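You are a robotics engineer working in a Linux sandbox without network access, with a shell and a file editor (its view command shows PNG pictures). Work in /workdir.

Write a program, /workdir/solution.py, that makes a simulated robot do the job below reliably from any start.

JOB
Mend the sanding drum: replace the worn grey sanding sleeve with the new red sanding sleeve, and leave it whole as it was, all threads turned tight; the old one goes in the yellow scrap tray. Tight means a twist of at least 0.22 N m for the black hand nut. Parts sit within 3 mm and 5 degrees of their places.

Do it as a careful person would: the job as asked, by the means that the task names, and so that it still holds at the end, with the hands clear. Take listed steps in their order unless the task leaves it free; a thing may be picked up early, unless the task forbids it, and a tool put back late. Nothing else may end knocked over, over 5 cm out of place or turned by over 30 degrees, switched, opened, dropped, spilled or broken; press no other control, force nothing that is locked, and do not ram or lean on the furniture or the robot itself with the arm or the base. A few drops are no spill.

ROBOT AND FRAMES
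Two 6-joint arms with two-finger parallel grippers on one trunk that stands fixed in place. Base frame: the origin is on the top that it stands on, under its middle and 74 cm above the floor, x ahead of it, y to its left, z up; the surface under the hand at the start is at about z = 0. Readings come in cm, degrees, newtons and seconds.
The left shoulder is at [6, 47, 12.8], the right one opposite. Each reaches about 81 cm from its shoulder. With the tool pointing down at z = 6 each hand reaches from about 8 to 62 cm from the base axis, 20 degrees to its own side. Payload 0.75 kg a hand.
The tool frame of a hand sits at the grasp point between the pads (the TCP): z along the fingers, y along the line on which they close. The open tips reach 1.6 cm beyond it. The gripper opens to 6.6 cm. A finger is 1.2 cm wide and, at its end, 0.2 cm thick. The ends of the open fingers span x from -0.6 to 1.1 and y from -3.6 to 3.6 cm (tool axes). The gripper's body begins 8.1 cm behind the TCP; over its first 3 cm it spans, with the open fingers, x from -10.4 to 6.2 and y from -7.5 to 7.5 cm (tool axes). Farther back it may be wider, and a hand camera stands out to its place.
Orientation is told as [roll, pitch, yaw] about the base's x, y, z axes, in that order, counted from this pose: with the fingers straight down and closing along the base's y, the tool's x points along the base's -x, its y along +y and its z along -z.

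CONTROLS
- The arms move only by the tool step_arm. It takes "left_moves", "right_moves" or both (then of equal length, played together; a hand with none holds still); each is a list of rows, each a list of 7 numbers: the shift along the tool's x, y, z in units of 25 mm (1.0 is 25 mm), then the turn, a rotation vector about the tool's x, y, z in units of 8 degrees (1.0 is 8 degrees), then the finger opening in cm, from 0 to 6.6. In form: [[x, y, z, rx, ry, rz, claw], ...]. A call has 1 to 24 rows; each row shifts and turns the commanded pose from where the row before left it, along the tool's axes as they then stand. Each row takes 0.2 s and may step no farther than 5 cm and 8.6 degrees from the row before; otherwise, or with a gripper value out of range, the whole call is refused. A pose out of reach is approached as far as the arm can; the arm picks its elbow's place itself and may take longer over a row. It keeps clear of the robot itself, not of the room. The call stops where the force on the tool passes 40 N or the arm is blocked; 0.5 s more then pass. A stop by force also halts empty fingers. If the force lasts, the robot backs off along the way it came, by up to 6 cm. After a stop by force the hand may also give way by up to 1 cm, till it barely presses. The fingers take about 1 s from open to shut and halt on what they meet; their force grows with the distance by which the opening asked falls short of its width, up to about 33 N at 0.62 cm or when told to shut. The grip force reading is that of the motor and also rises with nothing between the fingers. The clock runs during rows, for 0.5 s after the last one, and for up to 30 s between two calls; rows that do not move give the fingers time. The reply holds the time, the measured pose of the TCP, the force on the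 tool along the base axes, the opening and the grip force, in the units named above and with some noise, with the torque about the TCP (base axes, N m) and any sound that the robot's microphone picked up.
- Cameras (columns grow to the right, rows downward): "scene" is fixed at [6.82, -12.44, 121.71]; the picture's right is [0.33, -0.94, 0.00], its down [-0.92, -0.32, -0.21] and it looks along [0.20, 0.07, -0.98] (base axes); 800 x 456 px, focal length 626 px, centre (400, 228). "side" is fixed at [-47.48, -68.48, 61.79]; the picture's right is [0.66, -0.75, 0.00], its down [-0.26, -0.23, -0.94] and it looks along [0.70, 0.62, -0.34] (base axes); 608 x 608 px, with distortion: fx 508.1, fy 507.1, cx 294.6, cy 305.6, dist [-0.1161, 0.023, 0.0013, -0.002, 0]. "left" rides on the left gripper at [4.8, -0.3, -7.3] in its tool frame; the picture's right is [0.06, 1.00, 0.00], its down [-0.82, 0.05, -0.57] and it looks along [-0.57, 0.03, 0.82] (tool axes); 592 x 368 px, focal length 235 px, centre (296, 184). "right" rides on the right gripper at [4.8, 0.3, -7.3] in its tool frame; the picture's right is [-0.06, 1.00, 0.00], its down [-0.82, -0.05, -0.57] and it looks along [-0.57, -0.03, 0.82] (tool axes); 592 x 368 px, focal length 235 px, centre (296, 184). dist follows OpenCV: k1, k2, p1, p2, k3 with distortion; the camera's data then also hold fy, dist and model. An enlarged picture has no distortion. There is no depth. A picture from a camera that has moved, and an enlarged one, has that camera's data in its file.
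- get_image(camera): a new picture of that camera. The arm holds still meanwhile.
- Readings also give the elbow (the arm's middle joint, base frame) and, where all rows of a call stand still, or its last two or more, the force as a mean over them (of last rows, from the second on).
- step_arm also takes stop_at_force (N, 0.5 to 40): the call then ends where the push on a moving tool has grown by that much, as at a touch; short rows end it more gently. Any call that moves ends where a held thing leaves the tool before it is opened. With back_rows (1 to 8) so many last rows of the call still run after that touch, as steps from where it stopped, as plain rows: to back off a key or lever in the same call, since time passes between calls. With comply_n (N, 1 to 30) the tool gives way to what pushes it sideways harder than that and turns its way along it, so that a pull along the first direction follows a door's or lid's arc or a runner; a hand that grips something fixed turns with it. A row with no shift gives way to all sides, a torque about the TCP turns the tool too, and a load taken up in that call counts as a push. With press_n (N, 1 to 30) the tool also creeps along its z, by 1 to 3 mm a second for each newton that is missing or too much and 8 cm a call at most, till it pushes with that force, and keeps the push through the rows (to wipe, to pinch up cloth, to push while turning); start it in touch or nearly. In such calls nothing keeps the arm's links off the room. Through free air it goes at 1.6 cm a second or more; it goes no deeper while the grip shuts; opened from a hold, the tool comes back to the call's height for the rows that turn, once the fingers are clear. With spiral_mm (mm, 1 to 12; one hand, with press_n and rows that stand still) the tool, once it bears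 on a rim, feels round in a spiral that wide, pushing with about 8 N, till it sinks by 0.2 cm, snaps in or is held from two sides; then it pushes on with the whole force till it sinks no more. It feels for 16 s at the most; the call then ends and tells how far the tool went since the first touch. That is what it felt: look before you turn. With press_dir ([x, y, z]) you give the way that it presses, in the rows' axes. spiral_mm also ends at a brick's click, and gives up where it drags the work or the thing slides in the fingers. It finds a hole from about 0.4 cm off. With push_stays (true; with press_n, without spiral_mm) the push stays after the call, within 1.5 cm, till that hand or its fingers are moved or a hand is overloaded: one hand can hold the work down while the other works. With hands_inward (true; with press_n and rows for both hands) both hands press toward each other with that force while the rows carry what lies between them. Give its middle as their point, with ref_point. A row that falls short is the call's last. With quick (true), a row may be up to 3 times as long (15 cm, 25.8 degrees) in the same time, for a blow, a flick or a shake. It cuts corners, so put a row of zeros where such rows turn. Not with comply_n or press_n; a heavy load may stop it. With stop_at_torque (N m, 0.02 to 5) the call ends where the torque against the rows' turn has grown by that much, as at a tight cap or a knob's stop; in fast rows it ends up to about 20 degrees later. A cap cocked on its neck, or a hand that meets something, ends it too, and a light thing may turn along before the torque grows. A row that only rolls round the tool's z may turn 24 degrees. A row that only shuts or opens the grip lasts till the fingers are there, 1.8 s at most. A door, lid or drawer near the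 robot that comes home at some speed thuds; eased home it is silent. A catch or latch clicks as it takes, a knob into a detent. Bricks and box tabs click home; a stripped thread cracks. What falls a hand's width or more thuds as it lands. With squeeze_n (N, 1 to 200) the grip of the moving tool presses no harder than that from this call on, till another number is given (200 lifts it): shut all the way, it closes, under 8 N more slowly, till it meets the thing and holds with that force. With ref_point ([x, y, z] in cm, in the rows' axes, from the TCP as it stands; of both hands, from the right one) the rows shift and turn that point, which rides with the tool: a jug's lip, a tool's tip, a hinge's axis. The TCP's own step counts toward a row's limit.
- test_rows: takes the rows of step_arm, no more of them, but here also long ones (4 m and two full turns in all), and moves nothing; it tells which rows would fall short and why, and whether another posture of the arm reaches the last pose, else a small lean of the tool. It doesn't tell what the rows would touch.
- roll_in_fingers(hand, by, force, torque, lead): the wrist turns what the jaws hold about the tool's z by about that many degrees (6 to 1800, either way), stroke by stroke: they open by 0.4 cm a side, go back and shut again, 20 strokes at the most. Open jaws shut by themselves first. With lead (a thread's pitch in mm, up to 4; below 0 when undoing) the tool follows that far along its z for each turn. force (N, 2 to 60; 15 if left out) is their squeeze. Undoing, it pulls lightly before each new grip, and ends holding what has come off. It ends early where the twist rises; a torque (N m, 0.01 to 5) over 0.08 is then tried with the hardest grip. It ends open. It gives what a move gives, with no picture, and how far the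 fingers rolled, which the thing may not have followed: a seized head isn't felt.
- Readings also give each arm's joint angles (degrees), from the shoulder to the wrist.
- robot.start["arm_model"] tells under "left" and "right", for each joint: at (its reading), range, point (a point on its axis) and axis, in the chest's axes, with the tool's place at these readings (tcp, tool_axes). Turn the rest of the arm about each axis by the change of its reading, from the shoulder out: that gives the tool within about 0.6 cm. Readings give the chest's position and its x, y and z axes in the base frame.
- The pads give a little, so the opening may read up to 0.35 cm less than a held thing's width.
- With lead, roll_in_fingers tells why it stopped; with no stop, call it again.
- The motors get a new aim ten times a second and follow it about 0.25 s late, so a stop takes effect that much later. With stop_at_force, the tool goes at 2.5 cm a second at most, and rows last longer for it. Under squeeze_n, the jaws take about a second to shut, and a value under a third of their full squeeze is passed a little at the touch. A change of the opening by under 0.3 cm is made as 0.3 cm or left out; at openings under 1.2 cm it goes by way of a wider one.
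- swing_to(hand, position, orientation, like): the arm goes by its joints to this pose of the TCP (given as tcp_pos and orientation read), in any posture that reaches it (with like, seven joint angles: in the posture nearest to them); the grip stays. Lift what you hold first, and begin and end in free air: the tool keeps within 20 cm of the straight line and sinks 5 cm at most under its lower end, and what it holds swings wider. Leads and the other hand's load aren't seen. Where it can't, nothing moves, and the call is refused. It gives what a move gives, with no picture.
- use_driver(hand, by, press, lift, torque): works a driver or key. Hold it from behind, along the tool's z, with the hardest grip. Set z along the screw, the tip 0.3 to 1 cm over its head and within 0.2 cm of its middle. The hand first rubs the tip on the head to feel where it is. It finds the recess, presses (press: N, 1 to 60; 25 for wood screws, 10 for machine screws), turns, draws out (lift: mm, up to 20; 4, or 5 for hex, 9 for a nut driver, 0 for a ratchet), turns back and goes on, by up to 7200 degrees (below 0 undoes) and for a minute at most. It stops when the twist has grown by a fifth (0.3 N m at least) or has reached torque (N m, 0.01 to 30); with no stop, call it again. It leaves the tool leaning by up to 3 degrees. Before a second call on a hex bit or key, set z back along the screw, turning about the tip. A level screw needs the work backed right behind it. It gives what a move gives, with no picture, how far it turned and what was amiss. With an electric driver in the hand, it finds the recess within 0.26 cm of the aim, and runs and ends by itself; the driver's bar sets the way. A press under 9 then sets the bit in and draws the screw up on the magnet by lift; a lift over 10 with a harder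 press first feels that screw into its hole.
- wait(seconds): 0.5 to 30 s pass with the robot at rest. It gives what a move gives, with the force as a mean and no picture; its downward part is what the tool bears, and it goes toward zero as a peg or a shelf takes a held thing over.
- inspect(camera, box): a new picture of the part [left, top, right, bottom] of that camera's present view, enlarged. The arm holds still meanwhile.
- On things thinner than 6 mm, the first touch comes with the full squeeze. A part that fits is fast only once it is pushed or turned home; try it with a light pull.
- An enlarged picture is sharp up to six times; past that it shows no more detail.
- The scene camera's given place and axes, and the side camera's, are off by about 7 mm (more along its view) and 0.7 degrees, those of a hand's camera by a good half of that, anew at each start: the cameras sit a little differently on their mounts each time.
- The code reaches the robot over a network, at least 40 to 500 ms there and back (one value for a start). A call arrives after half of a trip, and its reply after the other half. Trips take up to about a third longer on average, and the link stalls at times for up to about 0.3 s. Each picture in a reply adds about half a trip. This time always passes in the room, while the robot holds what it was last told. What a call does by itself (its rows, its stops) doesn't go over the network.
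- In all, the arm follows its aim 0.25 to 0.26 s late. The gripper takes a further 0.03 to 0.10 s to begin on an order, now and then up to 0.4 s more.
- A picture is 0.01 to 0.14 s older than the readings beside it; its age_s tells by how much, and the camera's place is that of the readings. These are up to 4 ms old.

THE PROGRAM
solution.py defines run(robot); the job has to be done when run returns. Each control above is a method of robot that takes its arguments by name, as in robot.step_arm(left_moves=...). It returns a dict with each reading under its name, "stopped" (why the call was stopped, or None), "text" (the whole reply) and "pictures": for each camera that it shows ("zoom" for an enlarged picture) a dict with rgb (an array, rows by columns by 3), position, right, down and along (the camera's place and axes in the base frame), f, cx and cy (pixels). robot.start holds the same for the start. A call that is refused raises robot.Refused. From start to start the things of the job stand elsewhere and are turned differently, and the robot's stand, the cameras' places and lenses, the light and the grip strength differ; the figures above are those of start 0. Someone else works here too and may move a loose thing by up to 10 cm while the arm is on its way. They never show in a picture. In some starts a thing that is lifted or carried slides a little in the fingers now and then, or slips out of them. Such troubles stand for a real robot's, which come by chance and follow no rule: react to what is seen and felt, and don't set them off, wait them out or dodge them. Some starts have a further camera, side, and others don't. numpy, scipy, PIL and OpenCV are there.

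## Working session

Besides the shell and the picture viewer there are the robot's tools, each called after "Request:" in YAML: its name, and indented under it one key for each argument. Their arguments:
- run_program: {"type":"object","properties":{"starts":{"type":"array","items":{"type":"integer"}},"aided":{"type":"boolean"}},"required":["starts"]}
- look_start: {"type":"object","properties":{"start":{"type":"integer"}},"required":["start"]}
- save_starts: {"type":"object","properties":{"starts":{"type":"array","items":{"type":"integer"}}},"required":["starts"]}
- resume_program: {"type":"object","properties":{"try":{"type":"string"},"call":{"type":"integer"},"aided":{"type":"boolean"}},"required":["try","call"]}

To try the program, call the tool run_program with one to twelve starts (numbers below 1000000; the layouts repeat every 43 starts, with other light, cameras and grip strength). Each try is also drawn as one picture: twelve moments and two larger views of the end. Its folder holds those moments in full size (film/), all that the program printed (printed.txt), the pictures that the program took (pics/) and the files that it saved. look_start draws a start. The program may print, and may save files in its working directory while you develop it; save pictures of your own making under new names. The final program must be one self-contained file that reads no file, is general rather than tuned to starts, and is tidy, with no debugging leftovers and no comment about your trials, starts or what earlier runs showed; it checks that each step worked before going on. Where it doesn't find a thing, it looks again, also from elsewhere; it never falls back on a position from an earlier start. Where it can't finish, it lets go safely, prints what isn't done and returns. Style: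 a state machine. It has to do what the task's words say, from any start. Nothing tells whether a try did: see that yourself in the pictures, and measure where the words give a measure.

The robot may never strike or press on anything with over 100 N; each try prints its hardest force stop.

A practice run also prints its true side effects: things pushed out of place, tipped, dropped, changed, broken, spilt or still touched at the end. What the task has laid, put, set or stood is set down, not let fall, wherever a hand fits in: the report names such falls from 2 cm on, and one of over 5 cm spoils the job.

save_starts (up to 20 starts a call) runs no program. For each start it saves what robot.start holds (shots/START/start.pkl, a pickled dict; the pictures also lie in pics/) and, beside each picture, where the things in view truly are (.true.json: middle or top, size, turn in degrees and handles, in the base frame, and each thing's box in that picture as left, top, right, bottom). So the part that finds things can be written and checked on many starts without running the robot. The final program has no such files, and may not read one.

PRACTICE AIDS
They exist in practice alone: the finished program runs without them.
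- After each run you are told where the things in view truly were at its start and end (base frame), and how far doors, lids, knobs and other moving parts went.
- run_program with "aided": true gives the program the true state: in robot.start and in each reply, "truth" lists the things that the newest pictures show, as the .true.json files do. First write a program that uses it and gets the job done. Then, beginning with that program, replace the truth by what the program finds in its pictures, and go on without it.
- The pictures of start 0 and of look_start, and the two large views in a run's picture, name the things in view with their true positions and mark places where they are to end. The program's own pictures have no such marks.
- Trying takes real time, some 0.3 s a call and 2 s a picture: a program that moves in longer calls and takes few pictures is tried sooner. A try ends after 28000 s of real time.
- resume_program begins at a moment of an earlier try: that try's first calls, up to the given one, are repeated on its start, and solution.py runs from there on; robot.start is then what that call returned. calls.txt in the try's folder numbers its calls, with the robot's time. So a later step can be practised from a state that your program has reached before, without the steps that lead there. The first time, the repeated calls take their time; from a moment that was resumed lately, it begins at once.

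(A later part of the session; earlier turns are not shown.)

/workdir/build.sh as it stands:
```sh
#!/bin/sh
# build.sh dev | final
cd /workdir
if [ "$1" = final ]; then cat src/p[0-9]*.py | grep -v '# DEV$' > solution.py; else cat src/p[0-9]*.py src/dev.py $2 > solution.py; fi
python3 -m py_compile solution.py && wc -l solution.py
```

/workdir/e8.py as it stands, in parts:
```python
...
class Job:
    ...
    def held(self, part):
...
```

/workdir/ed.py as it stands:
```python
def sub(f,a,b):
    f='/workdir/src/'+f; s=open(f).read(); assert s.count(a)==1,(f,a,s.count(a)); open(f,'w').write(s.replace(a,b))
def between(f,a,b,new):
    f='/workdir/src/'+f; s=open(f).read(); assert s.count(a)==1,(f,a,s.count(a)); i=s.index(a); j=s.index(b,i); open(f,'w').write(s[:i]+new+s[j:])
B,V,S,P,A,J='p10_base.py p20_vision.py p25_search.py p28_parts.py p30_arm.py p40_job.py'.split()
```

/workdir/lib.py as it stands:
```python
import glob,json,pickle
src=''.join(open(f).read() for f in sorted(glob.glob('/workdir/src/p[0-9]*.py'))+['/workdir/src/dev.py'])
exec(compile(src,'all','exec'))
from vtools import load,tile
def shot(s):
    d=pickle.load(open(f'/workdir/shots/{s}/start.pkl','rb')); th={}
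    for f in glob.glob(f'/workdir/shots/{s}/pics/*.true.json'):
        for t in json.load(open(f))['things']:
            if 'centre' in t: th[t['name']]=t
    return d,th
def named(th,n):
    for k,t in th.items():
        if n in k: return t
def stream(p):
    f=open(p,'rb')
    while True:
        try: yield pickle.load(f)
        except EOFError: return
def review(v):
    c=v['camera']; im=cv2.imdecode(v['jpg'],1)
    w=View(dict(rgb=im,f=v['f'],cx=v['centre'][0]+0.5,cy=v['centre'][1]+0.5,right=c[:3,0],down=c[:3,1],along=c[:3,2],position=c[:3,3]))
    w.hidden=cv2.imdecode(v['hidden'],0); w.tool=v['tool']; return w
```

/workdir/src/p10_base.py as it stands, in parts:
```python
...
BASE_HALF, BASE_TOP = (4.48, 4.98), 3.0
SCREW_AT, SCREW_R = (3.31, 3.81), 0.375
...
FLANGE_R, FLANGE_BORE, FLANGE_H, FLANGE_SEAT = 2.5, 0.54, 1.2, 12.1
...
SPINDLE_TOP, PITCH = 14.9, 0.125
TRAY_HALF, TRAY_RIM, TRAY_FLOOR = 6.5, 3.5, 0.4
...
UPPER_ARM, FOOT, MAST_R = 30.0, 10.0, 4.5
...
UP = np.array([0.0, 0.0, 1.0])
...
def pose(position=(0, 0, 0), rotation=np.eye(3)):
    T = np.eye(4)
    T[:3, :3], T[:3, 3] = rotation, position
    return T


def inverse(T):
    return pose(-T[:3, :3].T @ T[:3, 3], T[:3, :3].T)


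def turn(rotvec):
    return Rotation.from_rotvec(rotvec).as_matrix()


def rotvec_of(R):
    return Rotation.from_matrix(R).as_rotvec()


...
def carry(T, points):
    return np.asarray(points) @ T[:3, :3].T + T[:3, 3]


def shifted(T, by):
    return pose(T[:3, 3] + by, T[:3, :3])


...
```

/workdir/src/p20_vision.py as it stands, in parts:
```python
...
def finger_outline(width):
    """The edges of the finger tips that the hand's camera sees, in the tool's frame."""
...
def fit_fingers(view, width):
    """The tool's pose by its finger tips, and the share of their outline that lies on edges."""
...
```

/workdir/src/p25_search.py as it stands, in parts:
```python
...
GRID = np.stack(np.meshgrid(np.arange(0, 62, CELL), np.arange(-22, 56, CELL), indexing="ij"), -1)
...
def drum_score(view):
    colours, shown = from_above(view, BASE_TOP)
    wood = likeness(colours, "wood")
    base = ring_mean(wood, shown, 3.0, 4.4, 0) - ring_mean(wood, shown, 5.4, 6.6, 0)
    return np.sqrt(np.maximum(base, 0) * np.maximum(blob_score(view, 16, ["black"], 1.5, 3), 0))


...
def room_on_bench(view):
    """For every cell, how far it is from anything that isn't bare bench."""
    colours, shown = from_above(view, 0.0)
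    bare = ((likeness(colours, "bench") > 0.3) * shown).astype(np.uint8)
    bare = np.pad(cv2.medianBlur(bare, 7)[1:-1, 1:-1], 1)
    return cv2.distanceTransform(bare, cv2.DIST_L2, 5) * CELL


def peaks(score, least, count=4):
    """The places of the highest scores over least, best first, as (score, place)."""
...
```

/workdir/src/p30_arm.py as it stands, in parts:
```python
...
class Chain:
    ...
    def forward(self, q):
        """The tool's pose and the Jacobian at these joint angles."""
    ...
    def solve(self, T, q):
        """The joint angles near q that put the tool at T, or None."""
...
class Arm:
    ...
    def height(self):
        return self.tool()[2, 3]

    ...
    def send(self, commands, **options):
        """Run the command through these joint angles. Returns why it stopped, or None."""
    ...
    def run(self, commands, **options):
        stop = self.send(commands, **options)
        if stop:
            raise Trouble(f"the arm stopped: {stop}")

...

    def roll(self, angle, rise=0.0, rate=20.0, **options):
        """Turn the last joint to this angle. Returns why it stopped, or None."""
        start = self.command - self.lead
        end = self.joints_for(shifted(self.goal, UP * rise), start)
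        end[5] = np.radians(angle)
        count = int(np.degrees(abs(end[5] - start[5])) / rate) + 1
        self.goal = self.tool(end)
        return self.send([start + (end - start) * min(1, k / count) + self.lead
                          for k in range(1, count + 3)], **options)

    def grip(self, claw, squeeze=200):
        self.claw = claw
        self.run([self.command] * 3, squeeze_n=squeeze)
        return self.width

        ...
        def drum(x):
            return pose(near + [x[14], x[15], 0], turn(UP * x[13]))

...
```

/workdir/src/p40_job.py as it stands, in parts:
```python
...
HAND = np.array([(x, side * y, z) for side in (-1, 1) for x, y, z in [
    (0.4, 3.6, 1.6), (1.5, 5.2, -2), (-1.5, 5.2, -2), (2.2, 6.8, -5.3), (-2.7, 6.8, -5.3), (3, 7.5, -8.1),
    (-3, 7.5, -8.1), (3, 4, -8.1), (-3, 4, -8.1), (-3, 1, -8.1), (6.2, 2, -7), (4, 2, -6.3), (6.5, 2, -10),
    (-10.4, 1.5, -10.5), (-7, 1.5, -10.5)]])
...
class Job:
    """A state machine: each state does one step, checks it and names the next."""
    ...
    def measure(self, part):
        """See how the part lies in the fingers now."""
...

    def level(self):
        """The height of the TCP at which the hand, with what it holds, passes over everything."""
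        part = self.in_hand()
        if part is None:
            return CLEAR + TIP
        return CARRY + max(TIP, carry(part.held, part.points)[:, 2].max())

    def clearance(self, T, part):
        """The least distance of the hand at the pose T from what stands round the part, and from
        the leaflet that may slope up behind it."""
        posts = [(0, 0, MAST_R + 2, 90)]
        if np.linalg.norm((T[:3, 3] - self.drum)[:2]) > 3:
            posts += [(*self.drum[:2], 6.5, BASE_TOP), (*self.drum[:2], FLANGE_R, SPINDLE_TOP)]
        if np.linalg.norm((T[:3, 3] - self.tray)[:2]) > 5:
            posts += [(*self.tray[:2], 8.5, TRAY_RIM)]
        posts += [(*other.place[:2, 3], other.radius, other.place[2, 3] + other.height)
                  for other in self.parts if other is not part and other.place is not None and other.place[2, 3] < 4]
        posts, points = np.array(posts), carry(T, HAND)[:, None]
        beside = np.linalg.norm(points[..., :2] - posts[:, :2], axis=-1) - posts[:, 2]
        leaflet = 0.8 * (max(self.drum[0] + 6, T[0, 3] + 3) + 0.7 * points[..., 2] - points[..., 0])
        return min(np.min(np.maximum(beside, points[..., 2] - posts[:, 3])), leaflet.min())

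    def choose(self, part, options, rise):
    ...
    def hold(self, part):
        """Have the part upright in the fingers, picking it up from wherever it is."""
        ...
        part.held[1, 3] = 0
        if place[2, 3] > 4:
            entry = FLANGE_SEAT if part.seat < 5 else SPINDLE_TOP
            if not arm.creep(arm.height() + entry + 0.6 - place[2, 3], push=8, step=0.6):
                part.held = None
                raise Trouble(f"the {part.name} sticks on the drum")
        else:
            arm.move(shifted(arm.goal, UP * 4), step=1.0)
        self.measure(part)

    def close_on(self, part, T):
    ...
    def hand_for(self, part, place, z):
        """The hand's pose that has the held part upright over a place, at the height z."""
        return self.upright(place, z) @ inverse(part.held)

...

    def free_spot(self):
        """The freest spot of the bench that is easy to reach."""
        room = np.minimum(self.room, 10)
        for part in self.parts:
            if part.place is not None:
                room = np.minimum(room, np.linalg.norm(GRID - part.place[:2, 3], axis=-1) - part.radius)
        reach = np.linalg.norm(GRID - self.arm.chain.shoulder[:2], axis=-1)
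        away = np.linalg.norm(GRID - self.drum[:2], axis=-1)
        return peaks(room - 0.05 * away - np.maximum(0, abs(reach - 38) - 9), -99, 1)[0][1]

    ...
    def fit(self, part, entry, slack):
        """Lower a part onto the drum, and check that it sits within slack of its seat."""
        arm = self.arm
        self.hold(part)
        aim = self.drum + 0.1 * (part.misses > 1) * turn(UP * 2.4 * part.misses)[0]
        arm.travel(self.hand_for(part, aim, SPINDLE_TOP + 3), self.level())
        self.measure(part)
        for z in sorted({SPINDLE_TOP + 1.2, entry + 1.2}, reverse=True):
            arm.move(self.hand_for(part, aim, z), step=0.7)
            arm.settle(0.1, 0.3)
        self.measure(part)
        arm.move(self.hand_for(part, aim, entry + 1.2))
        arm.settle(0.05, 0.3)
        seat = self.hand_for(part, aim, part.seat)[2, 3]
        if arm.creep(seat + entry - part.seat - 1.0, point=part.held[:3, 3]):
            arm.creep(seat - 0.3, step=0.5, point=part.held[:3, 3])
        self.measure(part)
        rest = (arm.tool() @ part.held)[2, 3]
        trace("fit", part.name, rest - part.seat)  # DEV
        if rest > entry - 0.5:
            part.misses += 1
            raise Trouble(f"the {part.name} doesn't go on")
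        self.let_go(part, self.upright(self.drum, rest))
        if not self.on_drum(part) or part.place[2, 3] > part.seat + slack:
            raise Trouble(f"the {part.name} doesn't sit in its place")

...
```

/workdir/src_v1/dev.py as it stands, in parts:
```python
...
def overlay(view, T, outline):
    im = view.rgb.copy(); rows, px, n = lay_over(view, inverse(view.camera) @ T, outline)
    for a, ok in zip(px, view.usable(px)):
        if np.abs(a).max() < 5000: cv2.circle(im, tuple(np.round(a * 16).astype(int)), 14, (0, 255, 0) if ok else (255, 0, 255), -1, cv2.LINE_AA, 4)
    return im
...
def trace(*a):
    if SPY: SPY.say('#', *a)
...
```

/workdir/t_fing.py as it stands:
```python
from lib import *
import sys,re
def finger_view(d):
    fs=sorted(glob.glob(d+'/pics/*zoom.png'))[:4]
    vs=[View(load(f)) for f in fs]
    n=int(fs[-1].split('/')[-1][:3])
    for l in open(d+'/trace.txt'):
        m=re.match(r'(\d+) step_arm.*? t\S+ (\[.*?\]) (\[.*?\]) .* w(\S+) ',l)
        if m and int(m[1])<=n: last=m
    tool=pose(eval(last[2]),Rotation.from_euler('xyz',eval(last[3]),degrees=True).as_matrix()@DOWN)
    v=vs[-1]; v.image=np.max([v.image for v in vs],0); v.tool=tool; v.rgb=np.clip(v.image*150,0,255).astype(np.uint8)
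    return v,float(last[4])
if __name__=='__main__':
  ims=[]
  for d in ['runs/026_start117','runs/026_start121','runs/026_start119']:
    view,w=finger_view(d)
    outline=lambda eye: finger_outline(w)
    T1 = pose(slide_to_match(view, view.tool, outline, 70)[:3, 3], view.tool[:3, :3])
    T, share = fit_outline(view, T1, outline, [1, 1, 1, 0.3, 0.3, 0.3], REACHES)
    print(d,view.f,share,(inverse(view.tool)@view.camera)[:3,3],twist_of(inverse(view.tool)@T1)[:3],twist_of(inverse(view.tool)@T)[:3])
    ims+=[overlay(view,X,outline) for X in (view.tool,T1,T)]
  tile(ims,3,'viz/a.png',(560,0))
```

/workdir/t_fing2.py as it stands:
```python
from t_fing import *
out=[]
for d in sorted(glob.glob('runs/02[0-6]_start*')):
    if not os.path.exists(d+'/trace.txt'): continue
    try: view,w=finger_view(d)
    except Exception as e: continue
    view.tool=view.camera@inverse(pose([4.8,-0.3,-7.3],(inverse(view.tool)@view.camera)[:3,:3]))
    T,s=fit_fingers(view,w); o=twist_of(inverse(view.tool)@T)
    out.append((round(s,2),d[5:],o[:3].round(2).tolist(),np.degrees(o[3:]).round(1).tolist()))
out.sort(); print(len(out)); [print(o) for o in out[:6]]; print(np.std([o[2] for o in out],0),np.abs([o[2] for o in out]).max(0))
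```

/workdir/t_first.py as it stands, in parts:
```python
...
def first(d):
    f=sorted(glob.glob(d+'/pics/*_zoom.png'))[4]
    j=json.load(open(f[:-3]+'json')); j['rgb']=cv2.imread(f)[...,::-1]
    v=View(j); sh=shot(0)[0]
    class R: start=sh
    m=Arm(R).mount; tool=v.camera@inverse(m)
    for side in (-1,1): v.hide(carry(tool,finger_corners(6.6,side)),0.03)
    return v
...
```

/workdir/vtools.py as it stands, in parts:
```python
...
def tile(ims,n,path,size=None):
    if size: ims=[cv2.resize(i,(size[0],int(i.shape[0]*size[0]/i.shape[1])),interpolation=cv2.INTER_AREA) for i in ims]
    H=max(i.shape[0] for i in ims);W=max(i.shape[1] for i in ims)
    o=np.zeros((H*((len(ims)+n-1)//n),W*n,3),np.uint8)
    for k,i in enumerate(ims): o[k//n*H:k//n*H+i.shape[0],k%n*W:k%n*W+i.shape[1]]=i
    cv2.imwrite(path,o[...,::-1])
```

```bash
cd /workdir && python3 - <<'E'
from ed import *
between(J,'        posts = [(0, 0, MAST_R + 2, 90)]','        leaflet = 0.8','''        posts = [(0, 0, MAST_R + 2, 90)]
        if np.linalg.norm((T[:3, 3] - self.drum)[:2]) > 3:
            posts += [(*self.drum[:2], FLANGE_R, SPINDLE_TOP)]
            posts += [(*(self.drum[:2] + np.multiply(k, SCREW_AT)), 1.8, BASE_TOP)
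                      for k in product(np.linspace(-1, 1, 5), repeat=2)]
        if np.linalg.norm((T[:3, 3] - self.tray)[:2]) > 5:
            posts += [(*self.tray[:2], 8.5, TRAY_RIM)]
        posts += [(*other.place[:2, 3], other.radius, other.place[2, 3] + other.height)
                  for other in self.on_bench() if other is not part]
        posts, points = np.array(posts), carry(T, HAND)[:, None]
        beside = np.linalg.norm(points[..., :2] - posts[:, :2], axis=-1) - posts[:, 2]
''')
sub(J,'''    def level(self):''','''    def on_bench(self):
        return [part for part in self.parts if part.place is not None and part.place[2, 3] < 4]

    def level(self):''')
between(J,'    def free_spot(self):','        reach = np.linalg.norm(GRID','''    def free_spot(self):
        """The freest spot of the bench that is easy to reach, in front of the leaflet."""
        room = np.minimum(np.minimum(self.room, 10), self.drum[0] + 9 - GRID[..., 0])
        for part in self.on_bench():
            room = np.minimum(room, np.linalg.norm(GRID - part.place[:2, 3], axis=-1) - part.radius)
''')
sub(A,'''    def roll(self, angle''','''    def wiggle(self, size=0.35):
        """Spiral sideways and come back, without letting up on what the hand presses."""
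        J, middle = self.chain.forward(self.q + self.offsets)[1], self.command
        shifts = [size * k * np.r_[np.cos(16 * k), np.sin(16 * k), 0, 0, 0, 0] for k in np.linspace(0.2, 1, 21)]
        self.run([middle + np.linalg.solve(J, shift) for shift in shifts] + [middle] * 3)

    def roll(self, angle''')
between(J,'        seat = self.hand_for(part, aim, part.seat)[2, 3]','        self.measure(part)\n        rest','''        seat, top = [self.hand_for(part, aim, z)[2, 3] for z in (part.seat, entry)]
        lower = partial(arm.creep, point=part.held[:3, 3])
        inside = lower(top - 1.0)
        if arm.height() > top - 0.5:
            arm.wiggle()
            trace("wiggled", arm.height() - top, arm.force)  # DEV
            inside = lower(top - 1.0)
        if inside:
            lower(seat - 0.3, step=0.5)
''')
E
cat > t_spot.py <<'E'
from lib import *
class R:
    Refused=Exception
    def __init__(s,d): s.start=d
rows=[]
for f in sorted(glob.glob('shots/*/start.pkl'),key=lambda f:int(f.split('/')[1])):
    s=int(f.split('/')[1]); d,th=shot(s)
    j=Job(R(d)); sc=j.arm.first['scene']; j.drum=np.r_[named(th,'nut')['centre'][:2],0]
    seen=peaks(drum_score(sc),0.3)[0][1]; sc.camera=shifted(sc.camera,j.drum-seen); j.room=room_on_bench(sc)
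    tray=np.r_[named(th,'tray')['centre'][:2],0]; red=np.r_[named(th,'red')['centre'][:2],0]
    out=[]
    for p in j.nut,j.flange:
        a=j.free_spot(); p.place=pose(a)
        out.append((a[:2].round().astype(int).tolist(),round(min(np.linalg.norm(a-tray)-9.2,np.linalg.norm(a-red)-2.3,np.linalg.norm(a-j.drum)-6.7,np.linalg.norm(a)-4.5,*[np.linalg.norm(a[:2]-o[0])-2 for o in out]),1)))
    rows.append((min(o[1] for o in out),s,j.drum[:2].tolist(),out))
rows.sort(); print(len(rows)); [print(r) for r in rows[:6]]; print('max x-drum', max(max(o[0][0] for o in r[3])-r[2][0] for r in rows))
E
python3 t_spot.py | sed 's/np.float64//g'; sed -i 's/    vs=\[View(load(f)) for f in fs\]/    vs=[View(load(f)) for f in fs]; k=sum(abs(v.f-vs[0].f)<1 and np.abs(v.centre-vs[0].centre).max()<3 for v in vs); vs,fs=vs[:k],fs[:k]/' t_fing.py; python3 t_fing2.py
```

```text
41
((4.6), 11, [30.8, 14.7], [([11, 17], (8.8)), ([20, 17], (4.6))])
((5.4), 8, [30.8, 14.7], [([10, 18], (9.4)), ([19, 18], (5.4))])
((5.5), 0, [30.8, 14.7], [([31, 31], (8.9)), ([11, 7], (5.5))])
((5.8), 16, [30.8, 14.7], [([9, 15], (6.8)), ([33, 27], (5.8))])
((6.5), 31, [25.8, 19.7], [([22, 3], (9.4)), ([13, 19], (6.5))])
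((7.0), 22, [30.8, 14.7], [([17, 9], (8.4)), ([8, 14], (7.0))])
max x-drum 2.1999999999999993
39
(np.float64(0.2), '022_start103', [0.58, 0.58, 1.53], [0.0, -0.0, 0.0])
(np.float64(0.29), '020_start34', [0.12, -1.02, -0.76], [-0.0, 0.0, 0.0])
(np.float64(0.35), '020_start35', [0.03, -1.57, -0.83], [0.0, 0.0, 0.0])
(np.float64(0.4), '021_start38', [0.31, -1.7, -0.95], [0.0, 0.0, 0.0])
(np.float64(0.41), '022_start102', [-0.34, -1.1, 0.05], [0.0, 0.0, 0.0])
(np.float64(0.44), '022_start108', [0.62, -0.93, -0.5], [-0.0, 0.0, 0.0])
[0.51 0.65 0.89] [1.28 1.7  1.79]
```

```bash
cd /workdir && cat > t_fing3.py <<'E'
from t_fing import *
ims=[]
for d in '022_start103 020_start34 020_start35 021_start38 022_start102 022_start108'.split():
    view,w=finger_view('runs/'+d)
    print(d,w,[f[-12:-9] for f in sorted(glob.glob('runs/'+d+'/pics/*zoom.png'))[:5]],(inverse(view.tool)@view.camera)[:3,3],np.degrees(rotvec_of((inverse(view.tool)@view.camera)[:3,:3])))
    view.tool=view.camera@inverse(pose([4.8,-0.3,-7.3],(inverse(view.tool)@view.camera)[:3,:3]))
    T,s=fit_fingers(view,w); ims.append(overlay(view,T,lambda e:finger_outline(w)))
tile(ims,3,'viz/a.png',(500,0))
E
python3 t_fing3.py
```

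```text
022_start103 6.6 ['004', '006', '009', '011', '012'] [  1.42  -5.51 -12.16] [-34.31  -6.65  18.09]
020_start34 6.59 ['004', '006', '009', '011', '012'] [  2.77  -8.06 -12.2 ] [-33.    -5.59  14.76]
020_start35 6.59 ['004', '006', '009', '011', '012'] [  2.22  -7.91 -12.17] [-34.92  -5.79  15.79]
021_start38 6.6 ['005', '008', '010', '012', '013'] [  2.15  -5.54 -12.18] [-34.46  -3.6   16.42]
022_start102 6.6 ['004', '006', '009', '011', '012'] [  1.6   -9.29 -12.22] [-35.78  -4.86  17.48]
022_start108 6.6 ['004', '006', '009', '011', '012'] [  1.05  -8.4  -11.8 ] [-34.92  -0.91  16.61]
```

View /workdir/viz/a.png

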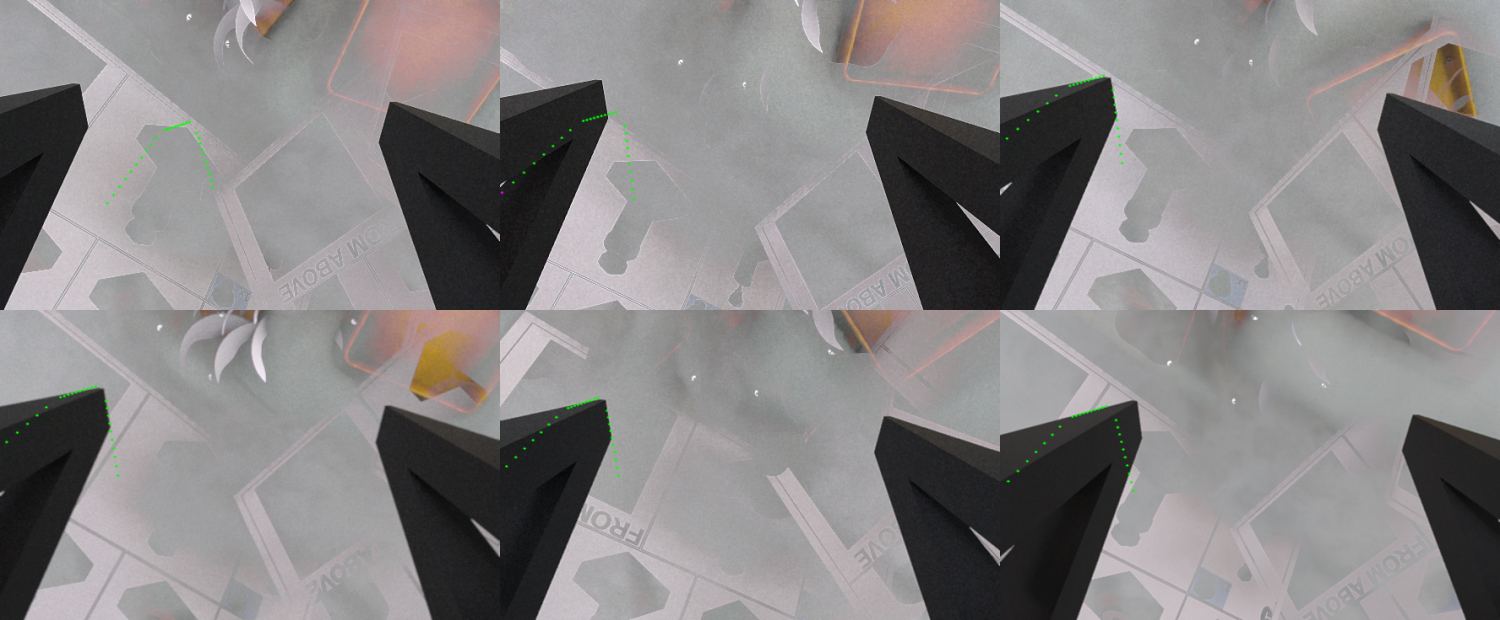

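```bash
cd /workdir && python3 - <<'E'
s=open('t_fing.py').read()
s=s.replace("        if m and int(m[1])<=n: last=m\n","        if l.startswith('# fingers'): break\n        if m: last=m\n")
open('t_fing.py','w').write(s)
E
python3 t_fing2.py
cat > src/dev_aim.py <<'E'

_fit = Job.fit
_rng = np.random.default_rng(int(time.time() * 1000) % 100000)
def fit(self, part, entry, slack):
    if part is self.new or part.misses: return _fit(self, part, entry, slack)
    self.hold(part)
    true = self.drum; off = 0.2 * turn(UP * _rng.uniform(0, 6.28))[0]
    hand_for = self.hand_for
    self.hand_for = lambda part, place, z: hand_for(part, place + off, z)
    trace("offset", off)
    try: return _fit(self, part, entry, slack)
    finally: del self.hand_for
Job.fit = fit
E
./build.sh dev src/dev_aim.py
```

```text
39
(np.float64(0.93), '022_start100', [0.03, 0.1, 0.43], [0.1, 0.1, -0.0])
(np.float64(0.95), '022_start106', [0.07, -0.29, -0.4], [-0.2, -0.0, 0.4])
(np.float64(0.97), '022_start105', [0.26, 0.13, -0.21], [0.2, -0.1, -0.3])
(np.float64(0.97), '024_start102', [0.07, -0.1, 0.1], [0.0, -0.0, 0.1])
(np.float64(0.98), '020_start23', [0.21, -0.23, -0.12], [0.2, 0.1, -0.1])
(np.float64(0.98), '020_start34', [0.19, -0.3, 0.39], [0.2, 0.0, -0.1])
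[0.35 0.26 0.41] [0.98 0.54 0.95]
1589 solution.py
```

Request:
run_program:
  starts: [117,121,122,115]
  aided: true

```text
start 117: the program ran to its end; ended at 815 s after 413 calls; force stops 0; side effects: none; picture: runs/027_start117/film.png
truly, at the start (base frame, cm): new red sanding sleeve middle [33.3, 5.6, 3.8], turned -58.0 degrees; aluminium drum flange middle [25.8, 19.7, 12.7], turned -90.0 degrees; black hand nut middle [25.8, 19.7, 15.0], turned -90.0 degrees; worn grey sanding sleeve middle [25.8, 19.7, 8.4], turned -90.0 degrees; yellow scrap tray top [24.5, 33.5, 0.4], turned -80.0 degrees; leaflet middle [49.2, -39.8, 13.3], turned -90.0 degrees; leaflet middle [49.1, 27.2, 13.3], turned -88.0 degrees; yellow scrap tray middle [24.5, 33.5, 1.8], turned -80.0 degrees
truly, at the end (base frame, cm): new red sanding sleeve middle [25.9, 19.7, 8.4], turned -56.0 degrees; aluminium drum flange middle [25.9, 19.7, 12.7], turned -90.0 degrees; black hand nut middle [25.8, 19.7, 14.9], turned 142.0 degrees; worn grey sanding sleeve middle [25.6, 33.0, 4.2], turned -72.0 degrees; yellow scrap tray top [24.5, 33.5, 0.4], turned -80.0 degrees; yellow scrap tray middle [24.5, 33.5, 1.8], turned -80.0 degrees; leaflet middle [49.2, -39.8, 13.3], turned -90.0 degrees; leaflet middle [49.1, 27.2, 13.3], turned -88.0 degrees
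fit_flange: the flange doesn't go on
The drum has its new sleeve, the nut is tight and the old sleeve is in the tray.

start 121: the program ran to its end; ended at 765 s after 478 calls; force stops 0; side effects: none; picture: runs/027_start121/film.png
truly, at the start (base frame, cm): new red sanding sleeve middle [32.8, 0.8, 3.8], turned 137.0 degrees; aluminium drum flange middle [30.8, 14.7, 12.7], turned -90.0 degrees; black hand nut middle [30.8, 14.7, 15.0], turned -90.0 degrees; worn grey sanding sleeve middle [30.8, 14.7, 8.4], turned -90.0 degrees; yellow scrap tray top [28.6, 35.6, 0.4], turned -112.0 degrees; yellow scrap tray middle [28.6, 35.6, 1.8], turned -112.0 degrees; leaflet middle [54.2, -44.8, 13.3], turned -90.0 degrees; leaflet middle [51.6, 19.7, 13.3], turned -87.0 degrees; cork backing block middle [21.8, -21.8, 1.5], turned -90.0 degrees; turned cherry bowl middle [34.8, -16.3, 2.8], turned -90.0 degrees
truly, at the end (base frame, cm): new red sanding sleeve middle [30.8, 14.8, 8.3], turned 144.0 degrees; aluminium drum flange middle [30.9, 14.7, 12.7], turned -52.0 degrees; black hand nut middle [30.8, 14.7, 14.9], turned 157.0 degrees; worn grey sanding sleeve middle [28.5, 35.5, 4.2], turned -65.0 degrees; yellow scrap tray top [28.6, 35.6, 0.4], turned -112.0 degrees; yellow scrap tray middle [28.6, 35.6, 1.8], turned -112.0 degrees; leaflet middle [54.2, -44.8, 13.3], turned -90.0 degrees; leaflet middle [51.6, 19.7, 13.3], turned -87.0 degrees; cork backing block middle [21.8, -21.8, 1.5], turned -90.0 degrees; turned cherry bowl middle [34.8, -16.3, 2.8], turned -90.0 degrees
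fit_flange: the arm stopped: out of reach
fit_flange: the flange doesn't go on
The drum has its new sleeve, the nut is tight and the old sleeve is in the tray.

start 122: the program ran to its end; ended at 658 s after 417 calls; force stops 0; side effects: none; picture: runs/027_start122/film.png
truly, at the start (base frame, cm): new red sanding sleeve middle [14.4, 0.6, 3.8], turned 111.0 degrees; aluminium drum flange middle [30.8, 14.7, 12.7], turned -90.0 degrees; black hand nut middle [30.8, 14.7, 15.0], turned -90.0 degrees; worn grey sanding sleeve middle [30.8, 14.7, 8.4], turned -90.0 degrees; yellow scrap tray top [34.3, 34.6, 0.4], turned -74.0 degrees; yellow scrap tray middle [34.3, 34.6, 1.8], turned -74.0 degrees; leaflet middle [54.2, -44.8, 13.3], turned -90.0 degrees; cork backing block middle [21.8, -21.8, 1.5], turned -90.0 degrees; leaflet middle [55.0, 18.0, 13.3], turned -91.0 degrees; turned cherry bowl middle [34.8, -16.3, 2.8], turned -90.0 degrees
truly, at the end (base frame, cm): new red sanding sleeve middle [30.8, 14.7, 8.4], turned -160.0 degrees; aluminium drum flange middle [30.8, 14.6, 12.7], turned 0.0 degrees; black hand nut middle [30.8, 14.7, 14.9], turned 149.0 degrees; worn grey sanding sleeve middle [34.2, 34.8, 4.2], turned -61.0 degrees; yellow scrap tray top [34.3, 34.6, 0.4], turned -74.0 degrees; yellow scrap tray middle [34.3, 34.6, 1.8], turned -74.0 degrees; leaflet middle [54.2, -44.8, 13.3], turned -90.0 degrees; leaflet middle [55.0, 18.0, 13.3], turned -91.0 degrees; cork backing block middle [21.8, -21.8, 1.5], turned -90.0 degrees; turned cherry bowl middle [34.8, -16.3, 2.8], turned -90.0 degrees
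The drum has its new sleeve, the nut is tight and the old sleeve is in the tray.

start 115: the program ran to its end; ended at 741 s after 456 calls; force stops 0; side effects: none; picture: runs/027_start115/film.png
truly, at the start (base frame, cm): new red sanding sleeve middle [33.5, 1.0, 3.8], turned -7.0 degrees; aluminium drum flange middle [35.8, 14.7, 12.7], turned -90.0 degrees; black hand nut middle [35.8, 14.7, 15.0], turned -90.0 degrees; worn grey sanding sleeve middle [35.8, 14.7, 8.4], turned -90.0 degrees; yellow scrap tray top [19.7, 18.6, 0.4], turned -74.0 degrees; leaflet middle [53.6, 30.1, 13.3], turned -82.0 degrees; yellow scrap tray middle [19.7, 18.6, 1.8], turned -74.0 degrees; leaflet middle [59.2, -44.8, 13.3], turned -90.0 degrees; cork backing block middle [26.8, -21.8, 1.5], turned -90.0 degrees; turned cherry bowl middle [39.8, -16.3, 2.8], turned -90.0 degrees
truly, at the end (base frame, cm): new red sanding sleeve middle [35.9, 14.6, 8.3], turned 3.0 degrees; aluminium drum flange middle [35.8, 14.7, 12.7], turned 96.0 degrees; black hand nut middle [35.8, 14.7, 14.9], turned 136.0 degrees; worn grey sanding sleeve middle [19.7, 18.5, 4.2], turned -108.0 degrees; yellow scrap tray middle [19.7, 18.6, 1.8], turned -74.0 degrees; leaflet middle [59.2, -44.8, 13.3], turned -90.0 degrees; cork backing block middle [26.8, -21.8, 1.5], turned -90.0 degrees; leaflet middle [53.6, 30.1, 13.3], turned -82.0 degrees; turned cherry bowl middle [39.8, -16.3, 2.8], turned -90.0 degrees
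The drum has its new sleeve, the nut is tight and the old sleeve is in the tray.
```

```bash
cd /workdir; for s in 117 121 122 115; do echo == $s; sed -n '/state fit_flange/,/state screw/p' runs/027_start$s/trace.txt | grep -E '^# (creep|offset|wiggled|fit|TROUBLE|plan)' | cut -c1-100 | sed 's/# creep //' | awk '/^[0-9]/{a[++n]=$0;next}{for(i=(n>4?n-3:1);i<=n;i++)printf "%s ",a[i]; n=0; print}'; done; grep -B3 -A3 'TROUBLE.*out of reach' runs/027_start121/trace.txt | cut -c1-420
```

```text
== 117
# plan flange 0.0 5.4 [70. 27. 92.  1. 60. -1.]
2.34/3/0.8 2.14/3/0.5 1.95/4/0.4 1.74/4/0.6 # offset [ 0.17 -0.1   0.  ]
16.80/2/1.1 16.69/3/0.4 16.38/2/0.6 16.37/10/0.0 # wiggled -0.11294319557148569 [-0.78  1.09  8.71]
16.38/8/0.1 16.37/16/0.1 # fit flange 2.672275326331686
# TROUBLE fit_flange the flange doesn't go on
14.97/3/0.5 14.35/3/0.7 13.94/3/0.4 13.75/15/0.6 # fit flange 0.04211066160449661
# plan nut 0.0 3.7 [ 79.   1. 130.   1.  48.  -1.]
3.78/4/0.4 3.56/4/1.0 3.23/4/0.3 3.13/4/0.9 # offset [-0.2  -0.02  0.  ]
17.57/4/0.4 17.30/4/0.4 17.00/5/0.8 17.01/14/1.3 # fit nut 0.7499362821474911
== 121
# plan flange 0.0 4.1 [73. 30. 89. -1. 62. -1.]
2.40/2/0.7 2.26/3/0.2 2.00/3/0.9 1.68/4/0.8 # offset [-0.03  0.2   0.  ]
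15.09/5/1.6 14.78/6/1.5 14.37/7/1.6 14.15/13/1.5 # fit flange 0.04033046108455984
# TROUBLE fit_flange the arm stopped: out of reach
# plan flange 0.2 8.9 [ 53.  11.  92.  -1.  76. -30.]
15.66/-6/1.3 16.37/-6/1.2 17.00/-6/0.3 17.25/-6/1.6 # offset [0.19 0.04 0.  ]
16.67/-0/0.8 16.52/1/0.9 16.40/7/0.9 16.39/16/1.6 # wiggled -0.1215927890149544 [-0.19  1.38  9.85]
16.40/11/1.1 # fit flange 2.658213364123851
# TROUBLE fit_flange the flange doesn't go on
15.08/3/0.3 14.57/4/0.5 14.13/4/0.6 13.76/10/0.6 # fit flange 0.06459040516244485
# plan nut 0.0 3.5 [ 72.   9. 119.  -1.  52.  -1.]
3.66/4/0.3 3.40/3/0.0 3.15/3/1.0 3.08/4/0.5 # offset [-0.2  -0.02  0.  ]
17.32/4/0.9 17.00/6/1.2 16.99/9/2.0 16.99/10/2.0 # fit nut 0.7451091814504256
== 122
# plan flange 1.8 2.4 [  74.   17.  113.   29.   56. -125.]
2.91/4/0.5 2.66/3/0.6 2.37/3/1.2 2.11/3/0.6 # offset [ 0.1  -0.17  0.  ]
15.40/5/0.9 14.81/6/0.7 14.36/6/0.7 14.07/13/0.6 # fit flange 0.03634726445999803
# plan nut 0.0 3.3 [ 72.   9. 119.   1.  49.  -5.]
3.79/4/0.6 3.52/4/0.9 3.25/3/0.7 3.00/3/0.5 # offset [0.09 0.18 0.  ]
17.09/3/1.0 17.06/2/1.3 16.98/5/1.3 16.98/10/1.7 # fit nut 0.749383305667644
== 115
# plan flange 1.6 2.4 [ 71.  26.  98.  25.  51. -90.]
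2.64/3/0.8 2.48/4/1.2 2.34/4/1.0 2.06/4/0.9 # offset [ 0.18 -0.08  0.  ]
17.20/2/0.5 17.01/4/0.6 16.78/4/0.9 16.73/13/0.3 # wiggled -0.8276524734996329 [-5.95  5.77 -2.31]
15.65/7/2.2 15.30/9/1.6 14.87/10/1.9 14.37/10/1.9 # fit flange 0.3015819155478088
# plan nut 0.0 4.8 [ 31.   8. 122.  -4.  51.  -2.]
3.86/4/1.0 3.60/4/0.3 3.28/4/0.3 3.13/4/0.8 # offset [ 0.14 -0.14  0.  ]
18.09/2/0.7 17.83/3/0.4 17.66/5/0.7 17.61/13/0.6 # wiggled -0.8056074931477504 [-4.1   6.14  0.57]
17.01/-1/2.8 17.00/5/2.8 17.00/6/2.8 16.99/14/2.8 # fit nut 0.7820620041055371
# held 0.76 [-0.02  0.    0.02] [0.01 1.83] flange [30.85 14.62 12.74] 1.0 | true [30.8, 14.8, 12.7] 0 
# fit flange 0.04033046108455984
297 step_arm n3 {'squeeze_n': 200} t476.1 [31.03, 14.82, 14.07] [0.7, -3.6, -53.3] F[2.7, -2.6, 2.2] Mz0.0 w6.55 g0.1 ["left hand out of reach, approached as far as the arm can: row 1 (row 1: the arm can't take that pose from this posture; short by 0.0 cm and 3.0 degrees)"]
# TROUBLE fit_flange the arm stopped: out of reach
298 step_arm n5  t477.7 [31.03, 14.83, 14.06] [0.7, -3.6, -53.3] F[1.7, -1.8, 1.8] Mz0.03 w6.55 g0.1 
299 step_arm n3 {'squeeze_n': 200} t478.9 [31.02, 14.83, 14.06] [0.7, -3.6, -53.3] F[2.1, -2.1, 1.3] Mz0.0 w6.55 g0.0 
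300 step_arm n9  t481.3 [30.91, 15.57, 18.55] [0.8, 0.5, -52.9] F[-1.2, 2.6, -4.5] Mz0.02 w6.55 g0.0 
```

```bash
cd /workdir && python3 - <<'E'
from ed import *
sub(A,'''        self.claw = claw
        self.run([self.command] * 3, squeeze_n=squeeze)
''','''        """Move the fingers, a second time if something stopped them. Returns their opening."""
        self.claw = claw
        if self.send([self.command] * 3, squeeze_n=squeeze):
            self.run([self.command] * 3)
''')
sub(A,'def wiggle(self, size=0.35)','def wiggle(self, size=0.55)')
sub(A,'''        shifts = [size * k * np.r_[np.cos(16 * k), np.sin(16 * k), 0, 0, 0, 0] for k in np.linspace(0.2, 1, 21)]
''','''        shifts = [size * k * np.r_[np.cos(18 * k), np.sin(18 * k), 0, 0, 0, 0]
                  for k in np.linspace(0.3, 1, 21)]
''')
E
./build.sh dev src/dev_aim.py
```

```text
1592 solution.py
```

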